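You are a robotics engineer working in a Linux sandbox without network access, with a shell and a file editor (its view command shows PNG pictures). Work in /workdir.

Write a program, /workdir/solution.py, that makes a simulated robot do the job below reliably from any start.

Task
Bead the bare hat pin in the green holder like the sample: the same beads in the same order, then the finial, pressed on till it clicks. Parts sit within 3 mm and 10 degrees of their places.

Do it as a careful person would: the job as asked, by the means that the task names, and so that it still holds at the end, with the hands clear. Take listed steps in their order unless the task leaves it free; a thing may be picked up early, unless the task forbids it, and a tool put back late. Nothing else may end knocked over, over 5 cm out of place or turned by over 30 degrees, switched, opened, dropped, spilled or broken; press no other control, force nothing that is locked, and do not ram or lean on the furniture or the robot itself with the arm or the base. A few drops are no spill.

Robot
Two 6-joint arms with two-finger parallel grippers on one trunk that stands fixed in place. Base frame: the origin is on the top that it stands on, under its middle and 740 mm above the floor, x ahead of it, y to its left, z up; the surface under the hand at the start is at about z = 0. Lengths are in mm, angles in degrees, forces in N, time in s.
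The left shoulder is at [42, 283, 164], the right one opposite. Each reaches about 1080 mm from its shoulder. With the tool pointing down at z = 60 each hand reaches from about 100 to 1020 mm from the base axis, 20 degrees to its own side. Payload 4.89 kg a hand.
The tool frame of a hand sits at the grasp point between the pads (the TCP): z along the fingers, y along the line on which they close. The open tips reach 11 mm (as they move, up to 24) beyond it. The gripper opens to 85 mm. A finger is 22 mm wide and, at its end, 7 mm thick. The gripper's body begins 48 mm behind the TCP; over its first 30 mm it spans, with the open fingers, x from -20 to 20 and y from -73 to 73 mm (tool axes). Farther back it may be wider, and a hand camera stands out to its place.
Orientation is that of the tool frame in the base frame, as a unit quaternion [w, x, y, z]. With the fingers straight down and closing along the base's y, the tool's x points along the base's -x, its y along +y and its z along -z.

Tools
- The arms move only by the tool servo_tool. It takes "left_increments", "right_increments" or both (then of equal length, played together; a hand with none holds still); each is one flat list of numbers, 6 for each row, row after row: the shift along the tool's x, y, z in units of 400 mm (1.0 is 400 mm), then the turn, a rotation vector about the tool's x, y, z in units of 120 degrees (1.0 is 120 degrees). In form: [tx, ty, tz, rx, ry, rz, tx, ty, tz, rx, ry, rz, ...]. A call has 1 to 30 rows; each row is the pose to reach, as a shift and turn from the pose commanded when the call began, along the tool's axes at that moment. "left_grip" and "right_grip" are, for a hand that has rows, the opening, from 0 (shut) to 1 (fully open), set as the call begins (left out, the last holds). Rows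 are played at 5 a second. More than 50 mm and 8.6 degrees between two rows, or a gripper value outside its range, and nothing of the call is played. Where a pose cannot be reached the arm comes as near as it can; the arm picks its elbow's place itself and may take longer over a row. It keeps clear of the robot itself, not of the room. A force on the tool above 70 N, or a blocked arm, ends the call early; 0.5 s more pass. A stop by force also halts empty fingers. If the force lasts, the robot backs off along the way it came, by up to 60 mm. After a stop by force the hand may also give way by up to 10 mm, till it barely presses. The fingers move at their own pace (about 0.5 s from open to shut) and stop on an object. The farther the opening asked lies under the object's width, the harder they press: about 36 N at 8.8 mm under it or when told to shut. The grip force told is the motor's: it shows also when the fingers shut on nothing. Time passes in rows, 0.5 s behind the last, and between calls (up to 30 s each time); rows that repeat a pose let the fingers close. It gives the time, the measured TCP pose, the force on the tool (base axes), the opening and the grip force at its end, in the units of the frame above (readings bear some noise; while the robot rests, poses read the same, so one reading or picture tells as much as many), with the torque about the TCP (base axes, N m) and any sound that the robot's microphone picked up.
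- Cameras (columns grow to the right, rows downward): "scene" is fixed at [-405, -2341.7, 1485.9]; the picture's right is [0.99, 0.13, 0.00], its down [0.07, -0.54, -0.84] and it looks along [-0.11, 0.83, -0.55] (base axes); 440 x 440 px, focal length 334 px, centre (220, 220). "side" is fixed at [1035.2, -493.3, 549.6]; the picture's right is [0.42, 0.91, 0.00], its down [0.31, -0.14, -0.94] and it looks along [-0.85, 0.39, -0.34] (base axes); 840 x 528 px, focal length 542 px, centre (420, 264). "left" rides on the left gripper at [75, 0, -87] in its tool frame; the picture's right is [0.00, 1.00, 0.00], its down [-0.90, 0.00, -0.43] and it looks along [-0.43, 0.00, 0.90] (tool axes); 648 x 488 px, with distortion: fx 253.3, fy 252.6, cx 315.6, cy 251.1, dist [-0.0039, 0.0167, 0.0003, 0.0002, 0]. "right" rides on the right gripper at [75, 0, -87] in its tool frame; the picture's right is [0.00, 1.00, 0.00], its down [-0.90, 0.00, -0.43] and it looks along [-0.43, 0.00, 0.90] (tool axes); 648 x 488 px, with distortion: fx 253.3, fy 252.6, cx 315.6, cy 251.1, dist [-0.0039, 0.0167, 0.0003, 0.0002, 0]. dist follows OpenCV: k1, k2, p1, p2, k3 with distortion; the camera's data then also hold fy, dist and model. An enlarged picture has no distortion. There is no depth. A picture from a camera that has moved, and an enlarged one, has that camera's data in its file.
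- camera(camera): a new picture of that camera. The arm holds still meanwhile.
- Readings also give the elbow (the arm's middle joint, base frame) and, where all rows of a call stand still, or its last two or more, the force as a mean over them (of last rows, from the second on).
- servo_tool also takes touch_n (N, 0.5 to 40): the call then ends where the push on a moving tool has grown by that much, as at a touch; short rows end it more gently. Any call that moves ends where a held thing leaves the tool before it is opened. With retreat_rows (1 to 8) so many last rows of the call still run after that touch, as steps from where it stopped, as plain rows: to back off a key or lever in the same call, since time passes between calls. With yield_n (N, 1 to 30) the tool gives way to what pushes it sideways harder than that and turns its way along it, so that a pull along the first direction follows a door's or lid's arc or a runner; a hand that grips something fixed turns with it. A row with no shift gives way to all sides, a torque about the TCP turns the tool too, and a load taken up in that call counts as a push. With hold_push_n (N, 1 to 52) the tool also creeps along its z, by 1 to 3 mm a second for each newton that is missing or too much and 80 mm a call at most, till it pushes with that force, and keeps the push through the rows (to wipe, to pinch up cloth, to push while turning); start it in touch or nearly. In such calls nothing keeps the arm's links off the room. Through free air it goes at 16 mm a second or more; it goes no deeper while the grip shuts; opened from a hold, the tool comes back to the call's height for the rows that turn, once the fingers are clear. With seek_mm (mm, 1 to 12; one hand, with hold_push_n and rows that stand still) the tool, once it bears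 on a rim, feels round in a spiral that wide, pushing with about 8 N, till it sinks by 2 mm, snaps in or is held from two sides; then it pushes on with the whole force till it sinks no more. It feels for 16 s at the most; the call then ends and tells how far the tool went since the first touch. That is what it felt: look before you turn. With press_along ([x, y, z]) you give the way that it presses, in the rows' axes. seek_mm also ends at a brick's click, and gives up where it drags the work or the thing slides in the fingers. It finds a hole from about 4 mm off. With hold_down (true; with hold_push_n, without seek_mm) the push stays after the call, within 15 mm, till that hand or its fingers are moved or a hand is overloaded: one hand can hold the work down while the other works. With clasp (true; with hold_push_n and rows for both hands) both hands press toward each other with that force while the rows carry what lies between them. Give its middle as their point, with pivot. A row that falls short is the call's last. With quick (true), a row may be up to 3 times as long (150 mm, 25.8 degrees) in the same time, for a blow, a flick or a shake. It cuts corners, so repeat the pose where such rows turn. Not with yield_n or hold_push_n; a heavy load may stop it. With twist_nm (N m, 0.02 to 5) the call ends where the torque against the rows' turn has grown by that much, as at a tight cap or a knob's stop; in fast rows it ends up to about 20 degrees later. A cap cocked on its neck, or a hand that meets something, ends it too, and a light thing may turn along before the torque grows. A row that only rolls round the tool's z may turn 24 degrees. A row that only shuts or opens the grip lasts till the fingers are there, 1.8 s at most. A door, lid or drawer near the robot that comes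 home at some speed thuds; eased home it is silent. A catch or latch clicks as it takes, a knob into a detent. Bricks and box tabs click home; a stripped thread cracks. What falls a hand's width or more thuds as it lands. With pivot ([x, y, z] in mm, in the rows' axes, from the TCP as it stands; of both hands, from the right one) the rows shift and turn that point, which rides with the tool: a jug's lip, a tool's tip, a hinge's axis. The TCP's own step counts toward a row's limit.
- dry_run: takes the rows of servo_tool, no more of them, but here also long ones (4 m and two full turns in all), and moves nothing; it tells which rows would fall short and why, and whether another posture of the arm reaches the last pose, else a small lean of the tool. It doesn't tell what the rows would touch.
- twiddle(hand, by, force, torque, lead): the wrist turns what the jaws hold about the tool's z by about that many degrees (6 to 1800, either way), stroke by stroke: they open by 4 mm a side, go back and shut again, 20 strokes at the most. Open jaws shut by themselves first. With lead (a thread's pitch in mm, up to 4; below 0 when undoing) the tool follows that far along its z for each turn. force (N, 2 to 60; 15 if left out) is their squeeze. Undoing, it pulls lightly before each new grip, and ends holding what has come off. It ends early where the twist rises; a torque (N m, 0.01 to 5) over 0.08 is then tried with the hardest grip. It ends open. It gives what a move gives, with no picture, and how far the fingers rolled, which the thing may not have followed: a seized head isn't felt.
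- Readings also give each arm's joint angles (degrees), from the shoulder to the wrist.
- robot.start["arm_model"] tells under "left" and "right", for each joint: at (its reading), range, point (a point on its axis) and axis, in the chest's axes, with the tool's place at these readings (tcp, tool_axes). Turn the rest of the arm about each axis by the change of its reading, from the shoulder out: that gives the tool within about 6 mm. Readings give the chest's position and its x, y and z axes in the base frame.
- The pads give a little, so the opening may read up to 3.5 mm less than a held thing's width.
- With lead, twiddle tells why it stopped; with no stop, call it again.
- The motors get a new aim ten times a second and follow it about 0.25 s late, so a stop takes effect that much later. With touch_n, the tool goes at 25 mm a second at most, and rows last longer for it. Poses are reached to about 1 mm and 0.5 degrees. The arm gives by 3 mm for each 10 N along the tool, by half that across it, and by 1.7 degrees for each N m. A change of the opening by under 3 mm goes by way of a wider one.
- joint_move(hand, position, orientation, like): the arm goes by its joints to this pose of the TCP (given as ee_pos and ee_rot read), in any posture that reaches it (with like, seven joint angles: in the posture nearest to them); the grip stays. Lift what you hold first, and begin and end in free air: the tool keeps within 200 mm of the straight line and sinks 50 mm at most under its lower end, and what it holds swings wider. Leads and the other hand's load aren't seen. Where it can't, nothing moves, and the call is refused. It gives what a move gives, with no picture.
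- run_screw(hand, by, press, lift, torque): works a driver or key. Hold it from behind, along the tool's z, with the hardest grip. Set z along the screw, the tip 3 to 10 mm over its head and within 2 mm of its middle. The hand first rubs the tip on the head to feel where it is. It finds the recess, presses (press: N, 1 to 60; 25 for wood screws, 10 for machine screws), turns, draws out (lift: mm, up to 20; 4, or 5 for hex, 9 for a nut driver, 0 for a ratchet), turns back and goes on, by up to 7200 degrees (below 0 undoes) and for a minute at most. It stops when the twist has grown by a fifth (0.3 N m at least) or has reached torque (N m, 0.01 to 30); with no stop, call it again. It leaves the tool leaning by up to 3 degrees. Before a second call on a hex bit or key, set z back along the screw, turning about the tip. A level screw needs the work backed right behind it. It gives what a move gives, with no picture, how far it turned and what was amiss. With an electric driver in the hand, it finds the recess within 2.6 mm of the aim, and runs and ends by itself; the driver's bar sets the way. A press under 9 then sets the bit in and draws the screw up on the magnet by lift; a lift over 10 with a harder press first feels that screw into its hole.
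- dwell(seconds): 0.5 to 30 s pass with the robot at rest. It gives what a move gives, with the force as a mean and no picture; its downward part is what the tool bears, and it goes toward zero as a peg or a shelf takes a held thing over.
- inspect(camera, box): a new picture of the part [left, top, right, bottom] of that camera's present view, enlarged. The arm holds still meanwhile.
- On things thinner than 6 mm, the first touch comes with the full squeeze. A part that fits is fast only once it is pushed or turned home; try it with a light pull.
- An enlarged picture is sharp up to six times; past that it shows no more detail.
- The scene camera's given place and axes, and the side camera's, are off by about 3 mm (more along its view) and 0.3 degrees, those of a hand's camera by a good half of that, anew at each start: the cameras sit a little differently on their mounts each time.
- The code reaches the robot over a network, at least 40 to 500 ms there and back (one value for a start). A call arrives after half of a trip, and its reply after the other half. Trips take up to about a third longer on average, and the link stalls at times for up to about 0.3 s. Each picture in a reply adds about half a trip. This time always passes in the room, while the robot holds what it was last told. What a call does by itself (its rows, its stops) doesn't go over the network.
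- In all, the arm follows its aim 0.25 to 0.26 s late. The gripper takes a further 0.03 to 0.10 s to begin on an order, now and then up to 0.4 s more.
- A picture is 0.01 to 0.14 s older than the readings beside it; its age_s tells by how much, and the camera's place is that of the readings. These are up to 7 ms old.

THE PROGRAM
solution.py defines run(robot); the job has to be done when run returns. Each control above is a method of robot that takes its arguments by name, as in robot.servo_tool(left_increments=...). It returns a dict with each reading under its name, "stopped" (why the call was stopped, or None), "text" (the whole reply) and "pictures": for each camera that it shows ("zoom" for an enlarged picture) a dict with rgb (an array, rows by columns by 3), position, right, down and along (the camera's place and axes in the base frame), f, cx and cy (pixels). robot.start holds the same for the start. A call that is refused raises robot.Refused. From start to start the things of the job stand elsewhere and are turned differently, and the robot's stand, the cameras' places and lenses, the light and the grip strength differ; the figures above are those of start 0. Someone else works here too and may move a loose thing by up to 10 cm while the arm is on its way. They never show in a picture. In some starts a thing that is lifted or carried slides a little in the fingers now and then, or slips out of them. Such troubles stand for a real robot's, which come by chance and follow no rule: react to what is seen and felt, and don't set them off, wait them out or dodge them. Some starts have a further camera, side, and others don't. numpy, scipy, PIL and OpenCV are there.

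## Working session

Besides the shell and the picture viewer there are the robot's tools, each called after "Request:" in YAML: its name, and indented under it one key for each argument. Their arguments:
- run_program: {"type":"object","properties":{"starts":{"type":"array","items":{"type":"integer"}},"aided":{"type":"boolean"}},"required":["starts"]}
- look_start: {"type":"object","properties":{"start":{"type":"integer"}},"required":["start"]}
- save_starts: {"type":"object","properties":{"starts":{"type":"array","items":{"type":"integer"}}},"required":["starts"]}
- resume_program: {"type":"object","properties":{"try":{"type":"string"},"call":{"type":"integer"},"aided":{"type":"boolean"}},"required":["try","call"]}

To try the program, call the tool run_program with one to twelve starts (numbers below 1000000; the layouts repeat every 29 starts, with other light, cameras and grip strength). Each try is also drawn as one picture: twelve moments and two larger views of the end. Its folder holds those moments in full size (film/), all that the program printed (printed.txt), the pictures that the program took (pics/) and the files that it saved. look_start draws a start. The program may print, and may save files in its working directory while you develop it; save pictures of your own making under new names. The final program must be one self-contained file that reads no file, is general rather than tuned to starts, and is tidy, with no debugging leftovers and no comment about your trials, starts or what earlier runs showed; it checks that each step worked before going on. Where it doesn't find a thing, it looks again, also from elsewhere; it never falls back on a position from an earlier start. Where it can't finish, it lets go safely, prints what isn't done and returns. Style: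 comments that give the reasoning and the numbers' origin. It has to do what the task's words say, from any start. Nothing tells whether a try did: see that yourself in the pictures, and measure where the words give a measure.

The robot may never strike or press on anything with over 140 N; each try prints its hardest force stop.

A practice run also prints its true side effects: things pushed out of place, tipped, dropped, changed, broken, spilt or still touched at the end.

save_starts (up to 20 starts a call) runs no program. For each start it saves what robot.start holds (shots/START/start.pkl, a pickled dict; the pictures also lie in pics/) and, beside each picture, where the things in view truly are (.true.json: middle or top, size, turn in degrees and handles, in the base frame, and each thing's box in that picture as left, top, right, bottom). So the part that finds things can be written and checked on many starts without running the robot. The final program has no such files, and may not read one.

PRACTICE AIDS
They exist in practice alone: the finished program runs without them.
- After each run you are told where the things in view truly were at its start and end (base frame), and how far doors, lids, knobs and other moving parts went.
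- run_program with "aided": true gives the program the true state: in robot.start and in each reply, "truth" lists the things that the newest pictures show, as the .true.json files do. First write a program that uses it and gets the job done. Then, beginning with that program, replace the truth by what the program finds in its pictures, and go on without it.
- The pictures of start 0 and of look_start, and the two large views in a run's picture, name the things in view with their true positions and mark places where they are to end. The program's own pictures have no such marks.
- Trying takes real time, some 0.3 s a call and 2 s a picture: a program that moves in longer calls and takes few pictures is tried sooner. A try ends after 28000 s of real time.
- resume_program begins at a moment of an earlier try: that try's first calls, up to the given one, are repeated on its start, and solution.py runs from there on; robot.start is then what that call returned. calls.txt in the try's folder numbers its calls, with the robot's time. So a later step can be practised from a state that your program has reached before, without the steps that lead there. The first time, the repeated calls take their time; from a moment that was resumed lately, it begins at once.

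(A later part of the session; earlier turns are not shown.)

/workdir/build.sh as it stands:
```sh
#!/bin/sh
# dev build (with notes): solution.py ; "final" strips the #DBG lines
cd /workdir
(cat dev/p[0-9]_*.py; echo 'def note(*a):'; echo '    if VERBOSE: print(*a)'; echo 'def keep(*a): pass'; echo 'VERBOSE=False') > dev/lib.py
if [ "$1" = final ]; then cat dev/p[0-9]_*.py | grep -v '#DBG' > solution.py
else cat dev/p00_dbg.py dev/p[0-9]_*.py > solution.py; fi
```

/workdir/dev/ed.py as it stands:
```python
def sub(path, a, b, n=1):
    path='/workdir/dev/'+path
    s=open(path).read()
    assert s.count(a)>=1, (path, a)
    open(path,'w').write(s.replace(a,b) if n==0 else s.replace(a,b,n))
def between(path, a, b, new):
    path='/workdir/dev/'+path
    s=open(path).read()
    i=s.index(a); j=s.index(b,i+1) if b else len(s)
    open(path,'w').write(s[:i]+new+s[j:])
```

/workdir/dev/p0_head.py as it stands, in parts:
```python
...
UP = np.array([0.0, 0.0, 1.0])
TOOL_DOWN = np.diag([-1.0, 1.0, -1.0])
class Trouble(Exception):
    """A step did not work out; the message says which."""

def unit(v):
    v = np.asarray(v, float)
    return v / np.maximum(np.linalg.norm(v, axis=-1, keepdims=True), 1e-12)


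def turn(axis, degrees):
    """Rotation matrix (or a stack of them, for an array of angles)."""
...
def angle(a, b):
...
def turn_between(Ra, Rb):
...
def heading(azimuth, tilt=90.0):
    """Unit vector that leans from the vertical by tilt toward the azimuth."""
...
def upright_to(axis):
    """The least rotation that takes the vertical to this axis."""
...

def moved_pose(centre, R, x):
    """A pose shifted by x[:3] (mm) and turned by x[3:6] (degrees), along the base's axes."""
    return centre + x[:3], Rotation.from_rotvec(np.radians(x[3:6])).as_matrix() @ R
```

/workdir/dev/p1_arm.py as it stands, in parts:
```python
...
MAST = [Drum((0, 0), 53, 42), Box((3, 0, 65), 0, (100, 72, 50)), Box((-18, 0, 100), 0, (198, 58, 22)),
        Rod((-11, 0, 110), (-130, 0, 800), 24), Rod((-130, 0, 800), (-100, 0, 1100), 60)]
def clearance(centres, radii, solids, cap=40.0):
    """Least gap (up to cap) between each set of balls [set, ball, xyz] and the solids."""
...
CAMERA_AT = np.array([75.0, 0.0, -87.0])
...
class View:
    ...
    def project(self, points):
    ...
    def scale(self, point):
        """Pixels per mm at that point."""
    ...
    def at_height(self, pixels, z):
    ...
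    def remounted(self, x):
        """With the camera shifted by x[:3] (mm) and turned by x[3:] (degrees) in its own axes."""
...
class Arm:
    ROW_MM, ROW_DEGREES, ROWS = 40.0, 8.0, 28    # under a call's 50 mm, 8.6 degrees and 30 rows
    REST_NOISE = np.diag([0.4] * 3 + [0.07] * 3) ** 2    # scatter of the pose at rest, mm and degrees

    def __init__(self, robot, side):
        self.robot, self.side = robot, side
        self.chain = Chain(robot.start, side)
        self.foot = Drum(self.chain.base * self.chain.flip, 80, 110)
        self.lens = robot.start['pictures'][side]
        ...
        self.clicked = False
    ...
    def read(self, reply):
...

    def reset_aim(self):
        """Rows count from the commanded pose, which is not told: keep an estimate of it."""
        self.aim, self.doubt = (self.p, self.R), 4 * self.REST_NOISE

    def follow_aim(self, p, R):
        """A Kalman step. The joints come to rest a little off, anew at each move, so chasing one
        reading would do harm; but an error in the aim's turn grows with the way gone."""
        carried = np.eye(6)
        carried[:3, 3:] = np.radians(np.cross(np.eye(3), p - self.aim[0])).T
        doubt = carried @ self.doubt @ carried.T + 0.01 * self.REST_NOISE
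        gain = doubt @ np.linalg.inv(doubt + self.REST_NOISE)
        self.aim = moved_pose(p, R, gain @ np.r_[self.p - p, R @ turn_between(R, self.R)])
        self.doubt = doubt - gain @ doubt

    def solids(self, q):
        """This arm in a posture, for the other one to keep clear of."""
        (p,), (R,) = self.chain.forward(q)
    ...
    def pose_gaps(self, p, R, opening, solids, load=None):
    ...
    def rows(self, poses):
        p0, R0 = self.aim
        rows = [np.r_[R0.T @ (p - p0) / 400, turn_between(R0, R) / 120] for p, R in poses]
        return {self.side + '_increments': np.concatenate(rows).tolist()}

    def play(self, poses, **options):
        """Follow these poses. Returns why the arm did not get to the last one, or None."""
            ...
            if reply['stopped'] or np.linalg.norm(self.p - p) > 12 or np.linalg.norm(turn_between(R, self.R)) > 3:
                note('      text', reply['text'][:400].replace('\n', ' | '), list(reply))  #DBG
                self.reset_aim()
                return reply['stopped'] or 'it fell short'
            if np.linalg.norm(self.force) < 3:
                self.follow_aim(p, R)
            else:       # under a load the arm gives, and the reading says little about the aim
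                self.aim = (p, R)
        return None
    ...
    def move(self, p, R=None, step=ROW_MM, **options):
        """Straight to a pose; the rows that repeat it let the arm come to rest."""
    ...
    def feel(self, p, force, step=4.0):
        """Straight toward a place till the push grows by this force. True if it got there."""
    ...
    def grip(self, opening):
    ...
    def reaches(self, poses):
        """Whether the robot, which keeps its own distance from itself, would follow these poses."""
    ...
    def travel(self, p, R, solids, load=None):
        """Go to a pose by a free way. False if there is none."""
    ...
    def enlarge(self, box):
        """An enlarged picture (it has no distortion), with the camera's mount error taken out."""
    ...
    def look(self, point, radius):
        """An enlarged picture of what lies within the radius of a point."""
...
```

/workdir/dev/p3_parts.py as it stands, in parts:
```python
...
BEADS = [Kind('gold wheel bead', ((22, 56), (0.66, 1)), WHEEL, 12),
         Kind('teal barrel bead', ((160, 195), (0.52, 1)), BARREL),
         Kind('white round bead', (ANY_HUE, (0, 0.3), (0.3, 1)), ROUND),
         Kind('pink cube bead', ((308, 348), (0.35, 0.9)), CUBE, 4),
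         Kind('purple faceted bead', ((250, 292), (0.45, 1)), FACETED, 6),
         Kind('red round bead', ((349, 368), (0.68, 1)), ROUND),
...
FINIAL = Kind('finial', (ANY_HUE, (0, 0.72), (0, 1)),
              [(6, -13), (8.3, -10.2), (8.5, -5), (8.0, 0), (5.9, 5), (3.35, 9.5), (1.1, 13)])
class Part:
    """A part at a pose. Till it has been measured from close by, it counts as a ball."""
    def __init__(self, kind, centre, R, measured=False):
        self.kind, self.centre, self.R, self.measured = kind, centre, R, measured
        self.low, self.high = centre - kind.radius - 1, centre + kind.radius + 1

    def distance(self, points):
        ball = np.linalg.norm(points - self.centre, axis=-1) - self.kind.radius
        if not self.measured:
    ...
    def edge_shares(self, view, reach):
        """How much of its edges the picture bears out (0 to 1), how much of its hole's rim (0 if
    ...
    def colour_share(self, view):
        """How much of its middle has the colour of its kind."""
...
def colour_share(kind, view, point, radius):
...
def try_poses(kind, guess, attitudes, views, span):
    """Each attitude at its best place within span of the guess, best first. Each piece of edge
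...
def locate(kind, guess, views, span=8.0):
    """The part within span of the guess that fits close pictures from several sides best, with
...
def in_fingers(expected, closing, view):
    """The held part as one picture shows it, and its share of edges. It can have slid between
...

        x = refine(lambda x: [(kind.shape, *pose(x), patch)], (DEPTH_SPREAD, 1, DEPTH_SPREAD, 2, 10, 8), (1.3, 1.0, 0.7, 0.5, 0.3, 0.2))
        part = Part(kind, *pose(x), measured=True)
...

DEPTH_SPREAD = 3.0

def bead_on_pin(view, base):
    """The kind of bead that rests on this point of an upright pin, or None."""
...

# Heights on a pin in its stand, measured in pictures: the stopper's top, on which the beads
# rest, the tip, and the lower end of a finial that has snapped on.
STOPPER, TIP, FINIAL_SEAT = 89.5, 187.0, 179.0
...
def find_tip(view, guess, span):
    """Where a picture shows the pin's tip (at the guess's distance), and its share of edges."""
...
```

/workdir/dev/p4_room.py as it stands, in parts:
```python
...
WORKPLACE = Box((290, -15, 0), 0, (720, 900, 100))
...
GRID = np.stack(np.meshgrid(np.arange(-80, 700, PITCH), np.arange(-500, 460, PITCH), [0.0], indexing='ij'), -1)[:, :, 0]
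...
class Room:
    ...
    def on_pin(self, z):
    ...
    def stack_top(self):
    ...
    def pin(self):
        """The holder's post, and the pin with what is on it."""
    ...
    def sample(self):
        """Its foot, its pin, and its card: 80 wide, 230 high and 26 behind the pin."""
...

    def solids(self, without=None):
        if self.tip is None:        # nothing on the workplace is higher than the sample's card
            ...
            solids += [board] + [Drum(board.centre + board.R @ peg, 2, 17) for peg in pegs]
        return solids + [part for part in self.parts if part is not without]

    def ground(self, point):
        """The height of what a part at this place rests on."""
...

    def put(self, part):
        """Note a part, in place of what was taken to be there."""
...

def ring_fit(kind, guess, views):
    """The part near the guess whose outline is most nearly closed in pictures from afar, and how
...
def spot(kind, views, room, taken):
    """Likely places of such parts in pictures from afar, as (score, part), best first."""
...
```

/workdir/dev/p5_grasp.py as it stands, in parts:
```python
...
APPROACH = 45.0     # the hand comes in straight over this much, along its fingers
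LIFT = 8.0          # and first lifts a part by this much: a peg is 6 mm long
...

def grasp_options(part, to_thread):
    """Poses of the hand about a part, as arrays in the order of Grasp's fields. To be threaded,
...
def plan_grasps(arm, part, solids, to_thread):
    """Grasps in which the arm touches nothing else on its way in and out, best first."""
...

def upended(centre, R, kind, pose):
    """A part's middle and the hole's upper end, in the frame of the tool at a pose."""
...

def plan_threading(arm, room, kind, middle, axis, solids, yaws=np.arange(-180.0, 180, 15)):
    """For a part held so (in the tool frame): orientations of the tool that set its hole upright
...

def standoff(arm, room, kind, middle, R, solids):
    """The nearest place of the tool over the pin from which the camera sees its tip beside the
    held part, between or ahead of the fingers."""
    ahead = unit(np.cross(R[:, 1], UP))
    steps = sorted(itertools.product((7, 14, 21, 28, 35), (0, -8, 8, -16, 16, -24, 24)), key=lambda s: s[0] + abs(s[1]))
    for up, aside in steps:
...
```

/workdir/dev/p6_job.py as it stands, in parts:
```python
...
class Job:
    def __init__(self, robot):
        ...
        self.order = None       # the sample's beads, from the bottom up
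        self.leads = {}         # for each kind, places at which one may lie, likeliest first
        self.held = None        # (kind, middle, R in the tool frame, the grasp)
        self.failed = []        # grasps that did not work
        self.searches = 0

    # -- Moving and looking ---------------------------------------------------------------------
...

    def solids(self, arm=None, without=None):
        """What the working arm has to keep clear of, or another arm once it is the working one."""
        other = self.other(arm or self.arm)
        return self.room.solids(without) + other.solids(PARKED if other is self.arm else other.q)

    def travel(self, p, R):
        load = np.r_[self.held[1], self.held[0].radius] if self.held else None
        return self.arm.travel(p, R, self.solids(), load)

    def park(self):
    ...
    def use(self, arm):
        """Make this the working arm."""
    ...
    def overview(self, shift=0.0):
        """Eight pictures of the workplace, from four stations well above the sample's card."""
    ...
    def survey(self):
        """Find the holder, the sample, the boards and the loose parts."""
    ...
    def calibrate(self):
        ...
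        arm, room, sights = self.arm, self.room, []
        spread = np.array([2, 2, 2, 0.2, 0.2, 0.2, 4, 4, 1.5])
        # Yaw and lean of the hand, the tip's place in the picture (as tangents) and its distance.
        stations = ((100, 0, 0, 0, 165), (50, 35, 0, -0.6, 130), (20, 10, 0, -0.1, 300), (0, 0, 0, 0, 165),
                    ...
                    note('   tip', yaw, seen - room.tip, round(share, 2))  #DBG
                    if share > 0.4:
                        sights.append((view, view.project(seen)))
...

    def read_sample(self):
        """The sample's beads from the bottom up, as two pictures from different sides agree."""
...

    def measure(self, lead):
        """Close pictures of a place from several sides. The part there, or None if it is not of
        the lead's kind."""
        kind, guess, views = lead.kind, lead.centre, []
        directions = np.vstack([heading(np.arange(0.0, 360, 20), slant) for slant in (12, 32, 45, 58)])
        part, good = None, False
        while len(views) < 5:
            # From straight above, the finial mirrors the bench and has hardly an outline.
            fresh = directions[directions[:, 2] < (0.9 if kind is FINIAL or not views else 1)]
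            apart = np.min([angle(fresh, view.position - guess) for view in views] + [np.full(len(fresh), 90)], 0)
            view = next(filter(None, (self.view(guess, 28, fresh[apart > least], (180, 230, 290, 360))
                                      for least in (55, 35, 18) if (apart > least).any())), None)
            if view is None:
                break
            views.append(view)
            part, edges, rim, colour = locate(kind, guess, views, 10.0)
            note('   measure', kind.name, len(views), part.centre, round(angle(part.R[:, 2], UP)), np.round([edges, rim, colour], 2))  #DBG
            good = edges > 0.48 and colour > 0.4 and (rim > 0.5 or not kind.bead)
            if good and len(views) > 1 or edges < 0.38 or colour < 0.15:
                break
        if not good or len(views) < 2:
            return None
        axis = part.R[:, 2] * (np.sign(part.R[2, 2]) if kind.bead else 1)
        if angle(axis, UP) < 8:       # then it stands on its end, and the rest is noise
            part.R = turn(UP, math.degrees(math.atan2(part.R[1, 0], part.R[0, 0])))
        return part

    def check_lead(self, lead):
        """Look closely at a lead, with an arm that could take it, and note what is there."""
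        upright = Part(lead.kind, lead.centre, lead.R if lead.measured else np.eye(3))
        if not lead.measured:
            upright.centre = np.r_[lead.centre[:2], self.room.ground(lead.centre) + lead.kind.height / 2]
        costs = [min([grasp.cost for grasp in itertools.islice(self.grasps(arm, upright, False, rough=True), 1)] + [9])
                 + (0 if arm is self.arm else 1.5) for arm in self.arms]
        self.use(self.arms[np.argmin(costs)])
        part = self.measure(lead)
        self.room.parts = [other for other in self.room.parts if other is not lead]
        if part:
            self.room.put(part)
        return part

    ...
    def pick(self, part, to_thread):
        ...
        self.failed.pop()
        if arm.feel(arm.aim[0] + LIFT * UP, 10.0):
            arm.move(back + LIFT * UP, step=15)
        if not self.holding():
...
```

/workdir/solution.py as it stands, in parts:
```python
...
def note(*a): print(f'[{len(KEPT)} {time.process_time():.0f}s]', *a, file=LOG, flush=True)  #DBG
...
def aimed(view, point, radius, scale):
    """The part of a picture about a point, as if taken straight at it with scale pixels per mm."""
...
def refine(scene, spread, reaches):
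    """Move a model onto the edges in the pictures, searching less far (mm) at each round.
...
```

```bash
cd /workdir/dev && python3 - <<'EOF'
from ed import *
sub('p0_head.py', '''def moved_pose(''', '''def weigh_in(doubt, rows, miss, spreads):
    """One Kalman step. For an estimate with this covariance, found to miss by so much along the
    rows (give or take the spreads): its correction, and the covariance that remains."""
    gain = doubt @ rows.T @ np.linalg.inv(rows @ doubt @ rows.T + np.diag(np.square(spreads)))
    return gain @ miss, doubt - gain @ rows @ doubt


def moved_pose(''')
sub('p1_arm.py', "    REST_NOISE = np.diag([0.4] * 3 + [0.07] * 3) ** 2    # scatter of the pose at rest, mm and degrees\n",
 "    SCATTER = np.array([0.7] * 3 + [0.2] * 3)    # of where a move ends, in mm and degrees\n")
between('p1_arm.py', '    def reset_aim(', '    def solids(', '''    def reset_aim(self):
        """Rows count from the commanded pose, which is not told: keep an estimate of it."""
        self.aim, self.doubt = (self.p, self.R), np.diag(self.SCATTER ** 2)

    def follow_aim(self, p, R):
        """The arm comes to rest a little off its aim, anew at each move, so chasing one reading
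        would do harm: average them. An error in the aim's turn grows with the way gone."""
        carried = np.eye(6)
        carried[:3, 3:] = np.radians(np.cross(np.eye(3), p - self.aim[0])).T
        doubt = carried @ self.doubt @ carried.T + np.diag(0.03 * self.SCATTER) ** 2
        step, self.doubt = weigh_in(doubt, np.eye(6), np.r_[self.p - p, R @ turn_between(R, self.R)], self.SCATTER)
        self.aim = moved_pose(p, R, step)

''')
sub('p1_arm.py', """            if np.linalg.norm(self.force) < 3:
                self.follow_aim(p, R)
            else:       # under a load the arm gives, and the reading says little about the aim
""", """            if np.linalg.norm(self.force) < 2 and np.linalg.norm(p - self.aim[0]) > 0:
                self.follow_aim(p, R)
            else:       # under a load the arm gives, and without a move the reading tells nothing new
""")
sub('p1_arm.py', """                note('      text', reply['text'][:400].replace('\\n', ' | '), list(reply))  #DBG
""", "")
sub('p1_arm.py', """        p0, R0 = self.aim
        stopped = self.move(p, step=step, touch_n=force)
        if stopped and 'line' in stopped:       # the robot's aim stays on the line after a touch
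            self.aim = (p0 + unit(p - p0) * (unit(p - p0) @ (self.p - p0)), R0)
""", """        (p0, R0), doubt = self.aim, self.doubt
        stopped = self.move(p, step=step, touch_n=force)
        if stopped and 'line' in stopped:       # the robot's aim stays on the line after a touch
            self.aim, self.doubt = (p0 + unit(p - p0) * (unit(p - p0) @ (self.p - p0)), R0), doubt
""")
sub('p3_parts.py', "(DEPTH_SPREAD, 1, DEPTH_SPREAD, 2, 10, 8)", "(3, 1, 3, 2, 10, 8)")
sub('p3_parts.py', "\nDEPTH_SPREAD = 3.0\n", "\n")

sub('p5_grasp.py', '''def grasp_options(''', '''class Load:
    """A part in the fingers: its middle (with a covariance) and its attitude in the tool frame."""

    def __init__(self, kind, middle, attitude, grasp):
        self.kind, self.middle, self.attitude, self.grasp = kind, middle, attitude, grasp
        self.doubt = np.diag([0.3, 0.2, 0.3]) ** 2

    def correct(self, rows, miss, spreads):
        step, self.doubt = weigh_in(self.doubt, rows, miss, spreads)
        self.middle = self.middle + step

    def hole(self):
        """The way along its hole that is to point up on the pin; a bead can go on either way."""
        axis = self.attitude[:, 2]
        return -axis if self.kind.bead and axis @ [0.5, 0, -0.87] < 0 else axis


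def grasp_options(''')
between('p5_grasp.py', 'def upended(', 'def plan_threading(', '')
between('p5_grasp.py', 'def plan_threading(', '    seat =', '''def plan_threading(arm, room, load, solids, yaws=np.arange(-180.0, 180, 15)):
    """Orientations of the tool that set its load's hole upright over the pin, best first, each
    with the lowest height to which it can bring the load's middle."""
    kind, middle = load.kind, load.middle
    level = upright_to(TOOL_DOWN @ load.hole()).T @ TOOL_DOWN
''')
sub('p5_grasp.py', "def standoff(arm, room, kind, middle, R, solids):", "def standoff(arm, room, load, R, solids):")
sub('p5_grasp.py', "    ahead = unit(np.cross(R[:, 1], UP))\n", "    kind, middle, ahead = load.kind, load.middle, unit(np.cross(R[:, 1], UP))\n")
sub('p5_grasp.py', "(7, 14, 21, 28, 35)", "(10, 16, 22, 28, 35)")

sub('p6_job.py', "        self.held = None        # (kind, middle, R in the tool frame, the grasp)\n", "        self.rejected = []      # leads that a closer look did not bear out\n        self.load = None\n")
sub('p6_job.py', """        load = np.r_[self.held[1], self.held[0].radius] if self.held else None
        return self.arm.travel(p, R, self.solids(), load)""", """        ball = np.r_[self.load.middle, self.load.kind.radius] if self.load else None
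        return self.arm.travel(p, R, self.solids(), ball)""")
between('p6_job.py', "                    if share > 0.4:", "    def read_sample(", '''                    if share > 0.55:
                        sights.append((view, view.project(seen)))
            x, agreeing = fit_sights(sights, room.tip)
            if agreeing >= 6:
                arm.mount, arm.tip = x[:6], room.tip + x[6:]
                room.tip = arm.tip
                return
        raise Trouble(f"the {arm.side} camera could not make out the pin's tip")

    def take_stock(self, views, kinds):
        """Note where parts of these kinds seem to lie. Where two kinds claim one place, the
        better score stands in the room, but the other is still worth a closer look."""
        room, claims = self.room, []
        for kind in kinds:
            beads = [part for part in room.parts if part.kind.bead and part.measured]
            beads += [part for score, part in claims if score > 0.45]
            found = spot(kind, views, room, [] if kind.bead else beads)
            claims += [(score, part) for score, part in found[:5] if score > 0.1]
            note('   spot', kind.name, [(round(float(s), 2), p.centre.round().tolist()) for s, p in found[:3]])  #DBG
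        claims.sort(key=lambda claim: -claim[0])
        for k, (score, part) in enumerate(claims):
            outbid = any(np.linalg.norm(part.centre - other.centre) < 11 for _, other in claims[:k])
            part.score = score / 2 if outbid else score
            if not outbid and score > (0.4 if part.kind.bead else 0.33) and room.part_at(part.centre) is None:
                room.put(part)
        for kind in kinds:
            self.leads[kind] = sorted((part for _, part in claims if part.kind is kind), key=lambda part: -part.score)

''')
sub('p6_job.py', "        spread = np.array([2, 2, 2, 0.2, 0.2, 0.2, 4, 4, 1.5])\n", "")
sub('p3_parts.py', "        self.kind, self.centre, self.R, self.measured = kind, centre, R, measured\n",
 "        self.kind, self.centre, self.R, self.measured, self.score = kind, centre, R, measured, 1.0\n")
open('p3_parts.py','a').write('''

def fit_sights(sights, tip):
    """The camera's mount error and the tip's shift that explain (view, pixel) sightings of the
    tip, and how many of those agree within 0.6 mm. The ones that fit worst are left out."""
    spread = np.array([2, 2, 2, 0.2, 0.2, 0.2, 4, 4, 1.0])

    def misses(x, some):
        return np.array([(view.remounted(x[:6]).project(tip + x[6:]) - pixel) / view.scale(tip)
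                         for view, pixel in some]).reshape(-1, 2)

    def fit(some):
        return least_squares(lambda x: np.r_[misses(x, some).ravel() / 0.25, x / spread], np.zeros(9)), some

    best, sights = fit(sights)
    while sights and np.linalg.norm(misses(best.x, sights), axis=1).max() > 0.6:
        best, sights = min((fit(sights[:k] + sights[k + 1:]) for k in range(len(sights))), key=lambda f: f[0].cost)
    note('calibrated', best.x, np.linalg.norm(misses(best.x, sights), axis=1))  #DBG
    return best.x, len(sights)
''')
between('p4_room.py', '    def put(self', 'def ring_fit', '''    def part_at(self, point):
        return next((part for part in self.parts if np.linalg.norm(part.centre - point) < 11), None)

    def clear(self, point):
        self.parts = [part for part in self.parts if np.linalg.norm(part.centre - point) >= 11]

    def put(self, part):
        """Note a part, in place of what was taken to be there."""
        self.clear(part.centre)
        self.parts.append(part)


''')
sub('p4_room.py', "    def solids(self, without=None):", "    def solids(self):")
sub('p4_room.py', "        return solids + [part for part in self.parts if part is not without]", "        return solids + self.parts")
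sub('p6_job.py', "    def solids(self, arm=None, without=None):", "    def solids(self, arm=None):")
sub('p6_job.py', "self.room.solids(without)", "self.room.solids()")

between('p6_job.py', "    def measure(self, lead):", None, '''    def measure(self, lead):
        """Close pictures of a place from several sides. Notes the part there and returns it, or
        None if it is not of the lead's kind."""
        kind, guess, views, part = lead.kind, lead.centre, [], None
        directions = np.vstack([heading(np.arange(0.0, 360, 20), slant) for slant in (12, 32, 45, 58)])
        # A part of the right kind shows 0.5 to 0.9 of its edges, a lookalike up to 0.45. The fewer
        # the pictures, the easier they are to fit; one alone tells no distance.
        for needed, hopeless in ((1.0, 0.38), (0.62, 0.42), (0.54, 0.44), (0.5, 0.46), (0.48, 1.0)):
            # From straight above, the finial mirrors the bench and has hardly an outline.
            fresh = directions[directions[:, 2] < (0.9 if kind is FINIAL or not views else 1)]
            apart = np.min([angle(fresh, view.position - guess) for view in views] + [np.full(len(fresh), 90)], 0)
            view = next(filter(None, (self.view(guess, 28, fresh[apart > least], (180, 230, 290, 360))
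                                      for least in (55, 35, 18) if (apart > least).any())), None)
            if view is None:
                break
            views.append(view)
            fitted, edges, rim, colour = locate(kind, guess, views, 10.0)
            note('   measure', kind.name, len(views), fitted.centre, round(angle(fitted.R[:, 2], UP)), np.round([edges, rim, colour], 2))  #DBG
            if edges > needed and colour > 0.4 and (rim > 0.5 or not kind.bead):
                part = fitted
            if part or edges < hopeless or colour < 0.15:
                break
        if part is None:
            self.rejected.append(lead)
            if lead in self.room.parts and views and colour < 0.15:
                self.room.clear(guess)
            return None
        if abs(part.R[2, 2] if kind.bead else max(part.R[2, 2], 0)) > 0.99:     # under 8 degrees: it stands on its end
            part.R = turn(UP, math.degrees(math.atan2(part.R[1, 0], part.R[0, 0])))
        self.room.put(part)
        return part

    def handiest_arm(self, lead):
        """The arm with the best grasp for a part standing there; changing arms counts against it."""
        centre = np.r_[lead.centre[:2], self.room.ground(lead.centre) + lead.kind.height / 2]
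        standing = Part(lead.kind, centre, np.eye(3))

        def cost(arm):
            solids = [solid for solid in self.solids(arm) if not isinstance(solid, Part)]
            grasp = next(plan_grasps(arm, standing, solids, False), None)
            return (grasp.cost if grasp else 9) + (0 if arm is self.arm else 1.5)

        return min(self.arms, key=cost)

    def search(self, near, round_):
        """New pictures: first about the place where a part was last seen, then of the whole
        workplace, with each arm, and at last at a slant, to see under and behind things."""
        if round_ > 1:
            self.use(self.other(self.arm))
        if round_ == 0:
            middle = np.r_[np.clip(near[:2], WORKPLACE.low[:2], WORKPLACE.high[:2]), 0]
            views = [self.view(middle, 170, heading(azimuth + np.arange(-60.0, 61, 30), 25), (380, 440), [])
                     for azimuth in (180, 300, 60)]
        elif round_ < 3:
            views = self.overview(25.0 * round_)
        else:
            directions = heading(120 * round_ + np.arange(-60.0, 61, 30), 30)
            views = [self.view(np.array([x, y * way, 0.0]), 170, directions, (380, 440), [])
                     for x, way in ((70, 1), (290, -1), (510, 1)) for y in (-330, -110, 110, 330)]
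        return [view for view in views if view]

    def find(self, kind, near):
        """A part of this kind, measured. near is where one was last seen, if it has gone astray."""
        lookalikes = [other for other in BEADS if other is not kind] + [kind]
        for round_ in range(7):
            # Faint leads, and those that came to nothing before, get their turn in later rounds.
            for lead in [lead for lead in self.leads[kind] if lead.score > (0.1 if round_ > 1 else 0.25)][:4]:
                self.leads[kind].remove(lead)
                if sum(old.kind is kind and np.linalg.norm(old.centre - lead.centre) < 10 for old in self.rejected) > round_ // 3:
                    continue
                self.use(self.handiest_arm(lead))
                part = self.measure(lead)
                if part:
                    return part
                near = lead.centre if near is None else near
            if round_ < 6 and (round_ or near is not None):
                kept = dict(self.leads)
                self.take_stock(self.search(near, round_), lookalikes)
                if round_ == 0:     # those pictures show only a part of the workplace
                    self.leads = {other: kept[other] + leads if other is not kind else leads + kept[other]
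                                  for other, leads in self.leads.items()}
        raise Missing(f'no {kind.name} was found')

    # -- Handling a part ------------------------------------------------------------------------

    def grasps(self, arm, part, to_thread):
        solids = [solid for solid in self.solids(arm) if solid is not part]
        for grasp in plan_grasps(arm, part, solids, to_thread):
            if any(side == arm.side and np.linalg.norm(p - grasp.p) < 15 and np.linalg.norm(turn_between(R, grasp.R)) < 20
                   for side, p, R in self.failed):
                continue
            load = Load(part.kind, grasp.R.T @ (part.centre - grasp.p), grasp.R.T @ part.R, grasp)
            if not to_thread or plan_threading(arm, self.room, load, solids, np.arange(-180.0, 180, 45)):
                yield grasp

    def holding(self):
        """The pads give by up to 3.5 mm; empty, the fingers would be 9 mm narrower than the part."""
        return self.load is not None and self.arm.width > self.load.grasp.width - 5

    def check_hold(self):
        if not self.holding():
            kind, self.load = self.load.kind, None
            raise Trouble(f'the {kind.name} slipped out of the fingers')

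    def pick(self, part, to_thread):
        """Take a measured part. False if the working arm has no way to."""
        arm, kind = self.arm, part.kind
        for grasp in itertools.islice(self.grasps(arm, part, to_thread), 6):
            back = grasp.p - APPROACH * grasp.R[:, 2]
            self.failed.append((arm.side, grasp.p, grasp.R))      # till it has worked
            arm.grip(grasp.opening)
            if self.travel(back, grasp.R) and arm.reaches([(grasp.p, grasp.R)]):
                break
        else:
            return False
        note('grasp', arm.side, kind.name, round(grasp.cost, 2), 'z', grasp.R[:, 2], 'y', grasp.R[:, 1], 'at', grasp.R.T @ (part.centre - grasp.p), round(grasp.opening, 1))  #DBG
        # One more look, from this very posture: the part may have been moved meanwhile.
        patch = aimed(arm.look(part.centre, 20), part.centre, kind.radius + 6, 6.0)
        shift = np.r_[refine(lambda x: [(kind.shape, part.centre + [*x, 0], part.R, patch)], (2, 2), (2, 1.4, 1, 0.6, 0.4)), 0]
        seen = Part(kind, part.centre + shift, part.R, measured=True)
        note('   confirm', shift, np.round(seen.edge_shares(patch, 0.35)[:2], 2), round(seen.colour_share(patch), 2))  #DBG
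        if seen.edge_shares(patch, 0.35)[0] < 0.42 or seen.colour_share(patch) < 0.25:
            raise Trouble(f'the {kind.name} is no longer where it was')
        p = grasp.p + shift
        if not arm.feel(p, 4.0):
            if np.linalg.norm(arm.p - p) > 2.0:
                arm.move(back, step=10)
                raise Trouble(f'the hand met something on its way to the {kind.name}')
            arm.move(arm.aim[0] + 0.8 * UP)     # a fingertip is on the bench: free it to close
        arm.grip(grasp.width - 9)
        note('   gripped', arm.width, arm.p - p, arm.force)  #DBG
        if abs(arm.width - grasp.width + 1) > 3:
            arm.grip(grasp.opening)
            arm.move(back, step=10)
            raise Trouble(f'the fingers did not close on the {kind.name} as they should')
        # The pads have pushed it to the middle between them.
        self.load = Load(kind, arm.R.T @ (seen.centre - arm.p) * [1, 0, 1], arm.R.T @ part.R, grasp)
        self.room.clear(part.centre)
        self.failed.pop()
        arm.move(arm.aim[0] + LIFT * UP, step=4, touch_n=10.0)
        arm.move(back + LIFT * UP, step=15)
        self.check_hold()
        return True

    def put_down(self):
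        """Set the held part down as it lay, on the nearest spot with room all round."""
        arm, load = self.arm, self.load
        kind, grasp = load.kind, load.grasp
        spots = GRID[::10, ::10].reshape(-1, 3)
        spots = spots[(spots[:, 0] > 150) & (spots[:, 0] < 560) & (np.abs(spots[:, 1]) < 300)]
        spots = spots[clearance(spots[:, None] + 10 * UP, 0, self.solids(), 50) > 45]
        spots = spots[np.argsort(np.linalg.norm(spots - arm.p, axis=1))[:40]]
        height = 0.3 - (kind.corners @ (grasp.R @ load.attitude)[2]).min()
        for place, yaw in itertools.product(spots + height * UP, (0.0, -45.0, 45.0, -90.0, 90.0)):
            R = turn(UP, yaw) @ grasp.R
            p = place - R @ load.middle
            way = [p + up * UP for up in (4, 15, APPROACH)]
            if arm.pose_gaps(way, R, grasp.opening, self.solids()).min() > 1 and self.travel(way[-1], R):
                self.check_hold()
                arm.feel(p - 3.0 * UP, 3.0)
                arm.grip(grasp.opening)
                self.load, part = None, Part(kind, place, R @ load.attitude)
                note('   put down', place, arm.p - p)  #DBG
                self.room.put(part)
                self.leads[kind].insert(0, part)
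                arm.move(way[-1], step=10)
                return
        raise Trouble(f'there is no free place for the {kind.name}')

    def fetch(self, part):
        """Take a part so that it can be threaded. True if that is done; where the part lies too
        close to something, move it or its neighbour to a free place first, and return False."""
        room = self.room
        for other in [other for other in room.parts if np.linalg.norm(other.centre - part.centre) < 40]:
            if not other.measured:
                self.measure(other)
        movable = [other for other in room.parts if other.measured and other.kind in self.order + [FINIAL]
                   and 0 < np.linalg.norm(other.centre - part.centre) < 40]
        for thing, to_thread in [(part, True), (part, False)] + [(other, False) for other in movable]:
            for arm in (self.arm, self.other(self.arm)):
                if next(self.grasps(arm, thing, to_thread), None) is None:
                    continue
                if arm is not self.arm:     # the two arms' readings differ by a millimetre or two
                    self.use(arm)
                    self.leads[part.kind].insert(0, part)
                    return False
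                if self.pick(thing, to_thread):
                    if thing is not part:
                        self.leads[part.kind].insert(0, part)
                    if not to_thread:
                        self.put_down()
                    return to_thread
        raise Trouble(f'neither hand can get at the {part.kind.name}')

    def line_up(self):
        """Bring the held part near the pin, and see in one picture where both it and the tip are.
        Returns the tool's pose with the hole right on the tip, and how far down it may go."""
        arm, room, load = self.arm, self.room, self.load
        kind = load.kind
        for _ in range(4):
            for R, lowest in plan_threading(arm, room, load, self.solids())[:6]:
                p = standoff(arm, room, load, R, self.solids())
                if p is not None and self.travel(p, R):
                    break
            else:
                raise Trouble(f'the {kind.name} cannot be brought over the pin as it is held')
            self.check_hold()
            view = arm.look((room.tip + p + R @ load.middle) / 2, 26)
            part, edges = in_fingers(Part(kind, arm.p + arm.R @ load.middle, arm.R @ load.attitude), arm.R[:, 1], view)
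            seen, share = find_tip(view, room.tip, 3.0)
            tip = view.at_height(view.project(seen), room.tip[2]) if share > 0.6 else room.tip
            before = load.middle  #DBG
            if edges > 0.35:
                # It may have slid, most likely downward. Across the line of sight the picture is
                # good to 0.15 mm; along it only the part's size speaks, to 3.5 mm.
                load.doubt = load.doubt + np.diag([0.5, 0.2, 0.5]) ** 2 + np.outer(1.5 * R[2], 1.5 * R[2])
                rows = upright_to(unit(view.position - part.centre)).T @ arm.R
                load.correct(rows, rows @ (arm.R.T @ (part.centre - arm.p) - load.middle), (0.15, 0.15, 3.5))
                load.attitude = arm.R.T @ part.R
            note('   in hand', load.middle - before, 'free', arm.R.T @ (part.centre - arm.p) - before, 'tilt', round(angle(R @ load.hole(), UP), 1), 'edges', round(edges, 2), 'tip', tip - room.tip, round(share, 2), 'lowest', lowest)  #DBG
            if edges > 0.35 and angle(R @ load.hole(), UP) < 3.5:      # more uses up the play of a 20 mm hole
                return tip - R @ load.middle + kind.height / 2 * (R @ load.hole()), R, TIP + kind.height / 2 - lowest
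        raise Trouble(f'the {kind.name} is not clearly seen in the fingers')

    def lower(self, p, way):
        """From above p, where the held part meets the tip, down the pin. True if it went on."""
        arm, arm.clicked = self.arm, False
        entered = arm.feel(p + 7 * UP, 4.0) and arm.feel(p - 5 * UP, 4.0, 1.5)
        if self.load.kind.bead:
            if entered:
                arm.feel(p - way * UP, 4.0)
            return p[2] - arm.p[2] > 8      # from there on it slides down by itself
        # The finial clicks under 10 N. The arm gives 3 mm for each 10 N, so aim that much lower.
        for force in (10.0, 20.0):
            if not arm.clicked and p[2] - arm.p[2] > 3:
                arm.feel(p - (way + 2 + 0.3 * force) * UP, force, 1.0)
        return arm.clicked

    def thread(self):
        """Put the held part on the pin and let go; the finial is pressed on first."""
        arm, load = self.arm, self.load
        # The tip finds a hole from 1.6 mm off (the finial's from 1.2). After three misses, feel
        # about: first toward and away from the camera, which it judges least well.
        for aside in [(0, 0)] * 3 + [(1.2, 0), (-1.2, 0), (0, 1.2), (0, -1.2), (2.4, 0), (-2.4, 0)]:
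            p, R, way = self.line_up()
            across = unit(R[:, 1] * [1, 1, 0])
            p = p + aside[0] * np.cross(across, UP) + aside[1] * across
            done = self.lower(p, way)
            note('   lowered', done, arm.p - p, 'of', way, arm.force, arm.width)  #DBG
            if done:
                break
            # Where the tip stopped the part tells how high that sits in the fingers.
            load.correct(R[2:], p[2:] - arm.p[2:], [0.8])
            self.rise(max(p[2], arm.p[2]) + 8)
            self.check_hold()
        else:
            raise Trouble(f'the {load.kind.name} did not go onto the pin')
        arm.grip(load.kind.width + 10)
        self.load = None
        self.rise(p[2] + (20 if load.kind.bead else 45))

    def rise(self, z):
        if self.arm.move(np.r_[self.arm.aim[0][:2], z], step=12):
            raise Trouble('the hand could not rise from the pin')

    def is_on(self, kind):
        """Whether a look (or up to three) shows such a part in its place on the pin."""
        room = self.room
        base = room.on_pin(room.stack_top() if kind.bead else FINIAL_SEAT)
        centre, directions = base + kind.height / 2 * UP, np.arange(0.0, 360, 20)
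        for slant in (40, 55, 65):
            view = self.view(centre, 30, heading(directions, slant), (200, 250, 300), room.sample() + MAST)
            if view is None:
                continue
            if bead_on_pin(view, base) is kind if kind.bead else finial_at(view, centre):
                return True
            directions = directions[angle(heading(directions), (view.position - centre) * [1, 1, 0]) > 35]
        return False

    def add(self, kind):
        """One part onto the pin, with new tries after a mishap."""
        near, trouble = None, 'it kept getting away'
        for _ in range(8):
            at_pin = False
            try:
                part = self.find(kind, near)
                near = part.centre
                if self.fetch(part):
                    near, at_pin = (part.centre + self.room.tip) / 2, True
                    self.thread()
            except Missing:
                raise
            except Trouble as error:
                trouble = error
                note('TROUBLE', error)  #DBG
            if self.holding():
                self.put_down()
            elif at_pin and self.is_on(kind):
                self.room.stack.append(kind)
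                return
            self.load = None
        raise Trouble(f'the {kind.name} is not on the pin after eight tries ({trouble})')

    def do(self):
        self.survey()
        self.order = self.read_sample()
        for kind in self.order + [FINIAL]:
            self.add(kind)

    def finish(self):
        """Leave nothing in the hand, and stand back."""
        if self.holding():
            self.put_down()
        if self.travel(np.array([330, -60, 480]) - TOOL_DOWN @ CAMERA_AT, TOOL_DOWN): self.arm.enlarge([0, 0, 648, 488])  #DBG
        self.park()


def run(robot):
    job = Job(robot)
    for step in (job.do, job.finish):
        try:
            step()
        except (Trouble, robot.Refused) as trouble:
            done = ', '.join(kind.name for kind in job.room.stack) or 'nothing'
            print(f'Not done: {trouble}. On the pin: {done}.')
    note('END', [kind.name for kind in job.room.stack])  #DBG
''')
sub('p0_head.py', '''def unit(v):''', '''class Missing(Trouble):
    """A part was not found anywhere, so that trying again is of no use."""


def unit(v):''')
sub('p3_parts.py', '''# Heights on a pin in its stand''', '''def finial_at(view, centre):
    """Whether the finial stands upright within 2 mm of this place."""
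    share = try_poses(FINIAL, centre, [np.eye(3)], [view], 2.0)[0].edge_shares(view, 0.6)[0]
    note('   finial on pin', round(share, 2))  #DBG
    return share > 0.45


# Heights on a pin in its stand''')
sub('p6_job.py', "        self.searches = 0\n", "")
EOF
cd .. && ./build.sh && grep -n 'held\|upended\|check_lead' solution.py | grep -v '"""\|#' ; python3 -c "import ast;ast.parse(open('solution.py').read())"; python3 -m pyflakes solution.py 2>&1 | head
```

```text
1598:                raise Trouble(f'the {kind.name} cannot be brought over the pin as it is held')
python3.13: No module named pyflakes
```

```bash
cd /workdir/dev && python3 - <<'EOF'
from ed import *
sub('p6_job.py', "        self.leads = {}         # for each kind, places at which one may lie, likeliest first\n", "        self.leads = []         # parts that pictures from afar suggest, each with its score\n")
sub('p6_job.py', """        for kind in kinds:
            self.leads[kind] = sorted((part for _, part in claims if part.kind is kind), key=lambda part: -part.score)
""", """            self.leads = [part] + [old for old in self.leads if not part.repeats(old)]
""")
sub('p3_parts.py', '''    def distance(self, points):
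        ball =''', '''    def repeats(self, other):
        return other.kind is self.kind and np.linalg.norm(other.centre - self.centre) < 11

    def distance(self, points):
        ball =''')
sub('p6_job.py', """            if lead in self.room.parts and views and colour < 0.15:
""", """            if lead in self.room.parts and views and (colour < 0.15 if kind.bead else edges < 0.38):
""")
between('p6_job.py', '        lookalikes = [other', '    # -- Handling', '''        for round_ in range(7):
            # Faint leads, and those that came to nothing before, get their turn in later rounds.
            leads = [lead for lead in self.leads if lead.kind is kind and lead.score > (0.1 if round_ > 1 else 0.25)
                     and sum(map(lead.repeats, self.rejected)) <= (9 if lead.score == 1 else round_ // 3)]
            for lead in sorted(leads, key=lambda lead: -lead.score)[:4]:
                self.leads.remove(lead)
                if not lead.measured:
                    self.use(self.handiest_arm(lead))
                part = self.measure(lead)
                if part:
                    return part
                near = lead.centre if near is None else near
            if round_ < 6 and (round_ or near is not None):
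                self.take_stock(self.search(near, round_), BEADS if kind.bead else BEADS + [FINIAL])
        raise Missing(f'no {kind.name} was found')

''')
sub('p6_job.py', """            raise Trouble(f'the {kind.name} is no longer where it was')""", """            self.room.clear(part.centre)
            raise Trouble(f'the {kind.name} is no longer where it was')""")
sub('p6_job.py', "        arm.move(arm.aim[0] + LIFT * UP, step=4, touch_n=10.0)\n", "        arm.feel(arm.aim[0] + LIFT * UP, 10.0)\n")
sub('p6_job.py', "                self.leads[kind].insert(0, part)\n", "                self.leads.append(part)\n")
sub('p6_job.py', "self.leads[part.kind].insert(0, part)", "self.leads.append(part)", 0)
EOF
cd .. && ./build.sh && grep -n 'leads' solution.py | cut -c1-170
```

```text
1241:        self.leads = []         # parts that pictures from afar suggest, each with its score
1242:        self.rejected = []      # leads that a closer look did not bear out
1372:            self.leads = [part] + [old for old in self.leads if not part.repeats(old)]
1459:            # Faint leads, and those that came to nothing before, get their turn in later rounds.
1460:            leads = [lead for lead in self.leads if lead.kind is kind and lead.score > (0.1 if round_ > 1 else 0.25)
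1462:            for lead in sorted(leads, key=lambda lead: -lead.score)[:4]:
1463:                self.leads.remove(lead)
1556:                self.leads.append(part)
1576:                    self.leads.append(part)
1580:                        self.leads.append(part)
```

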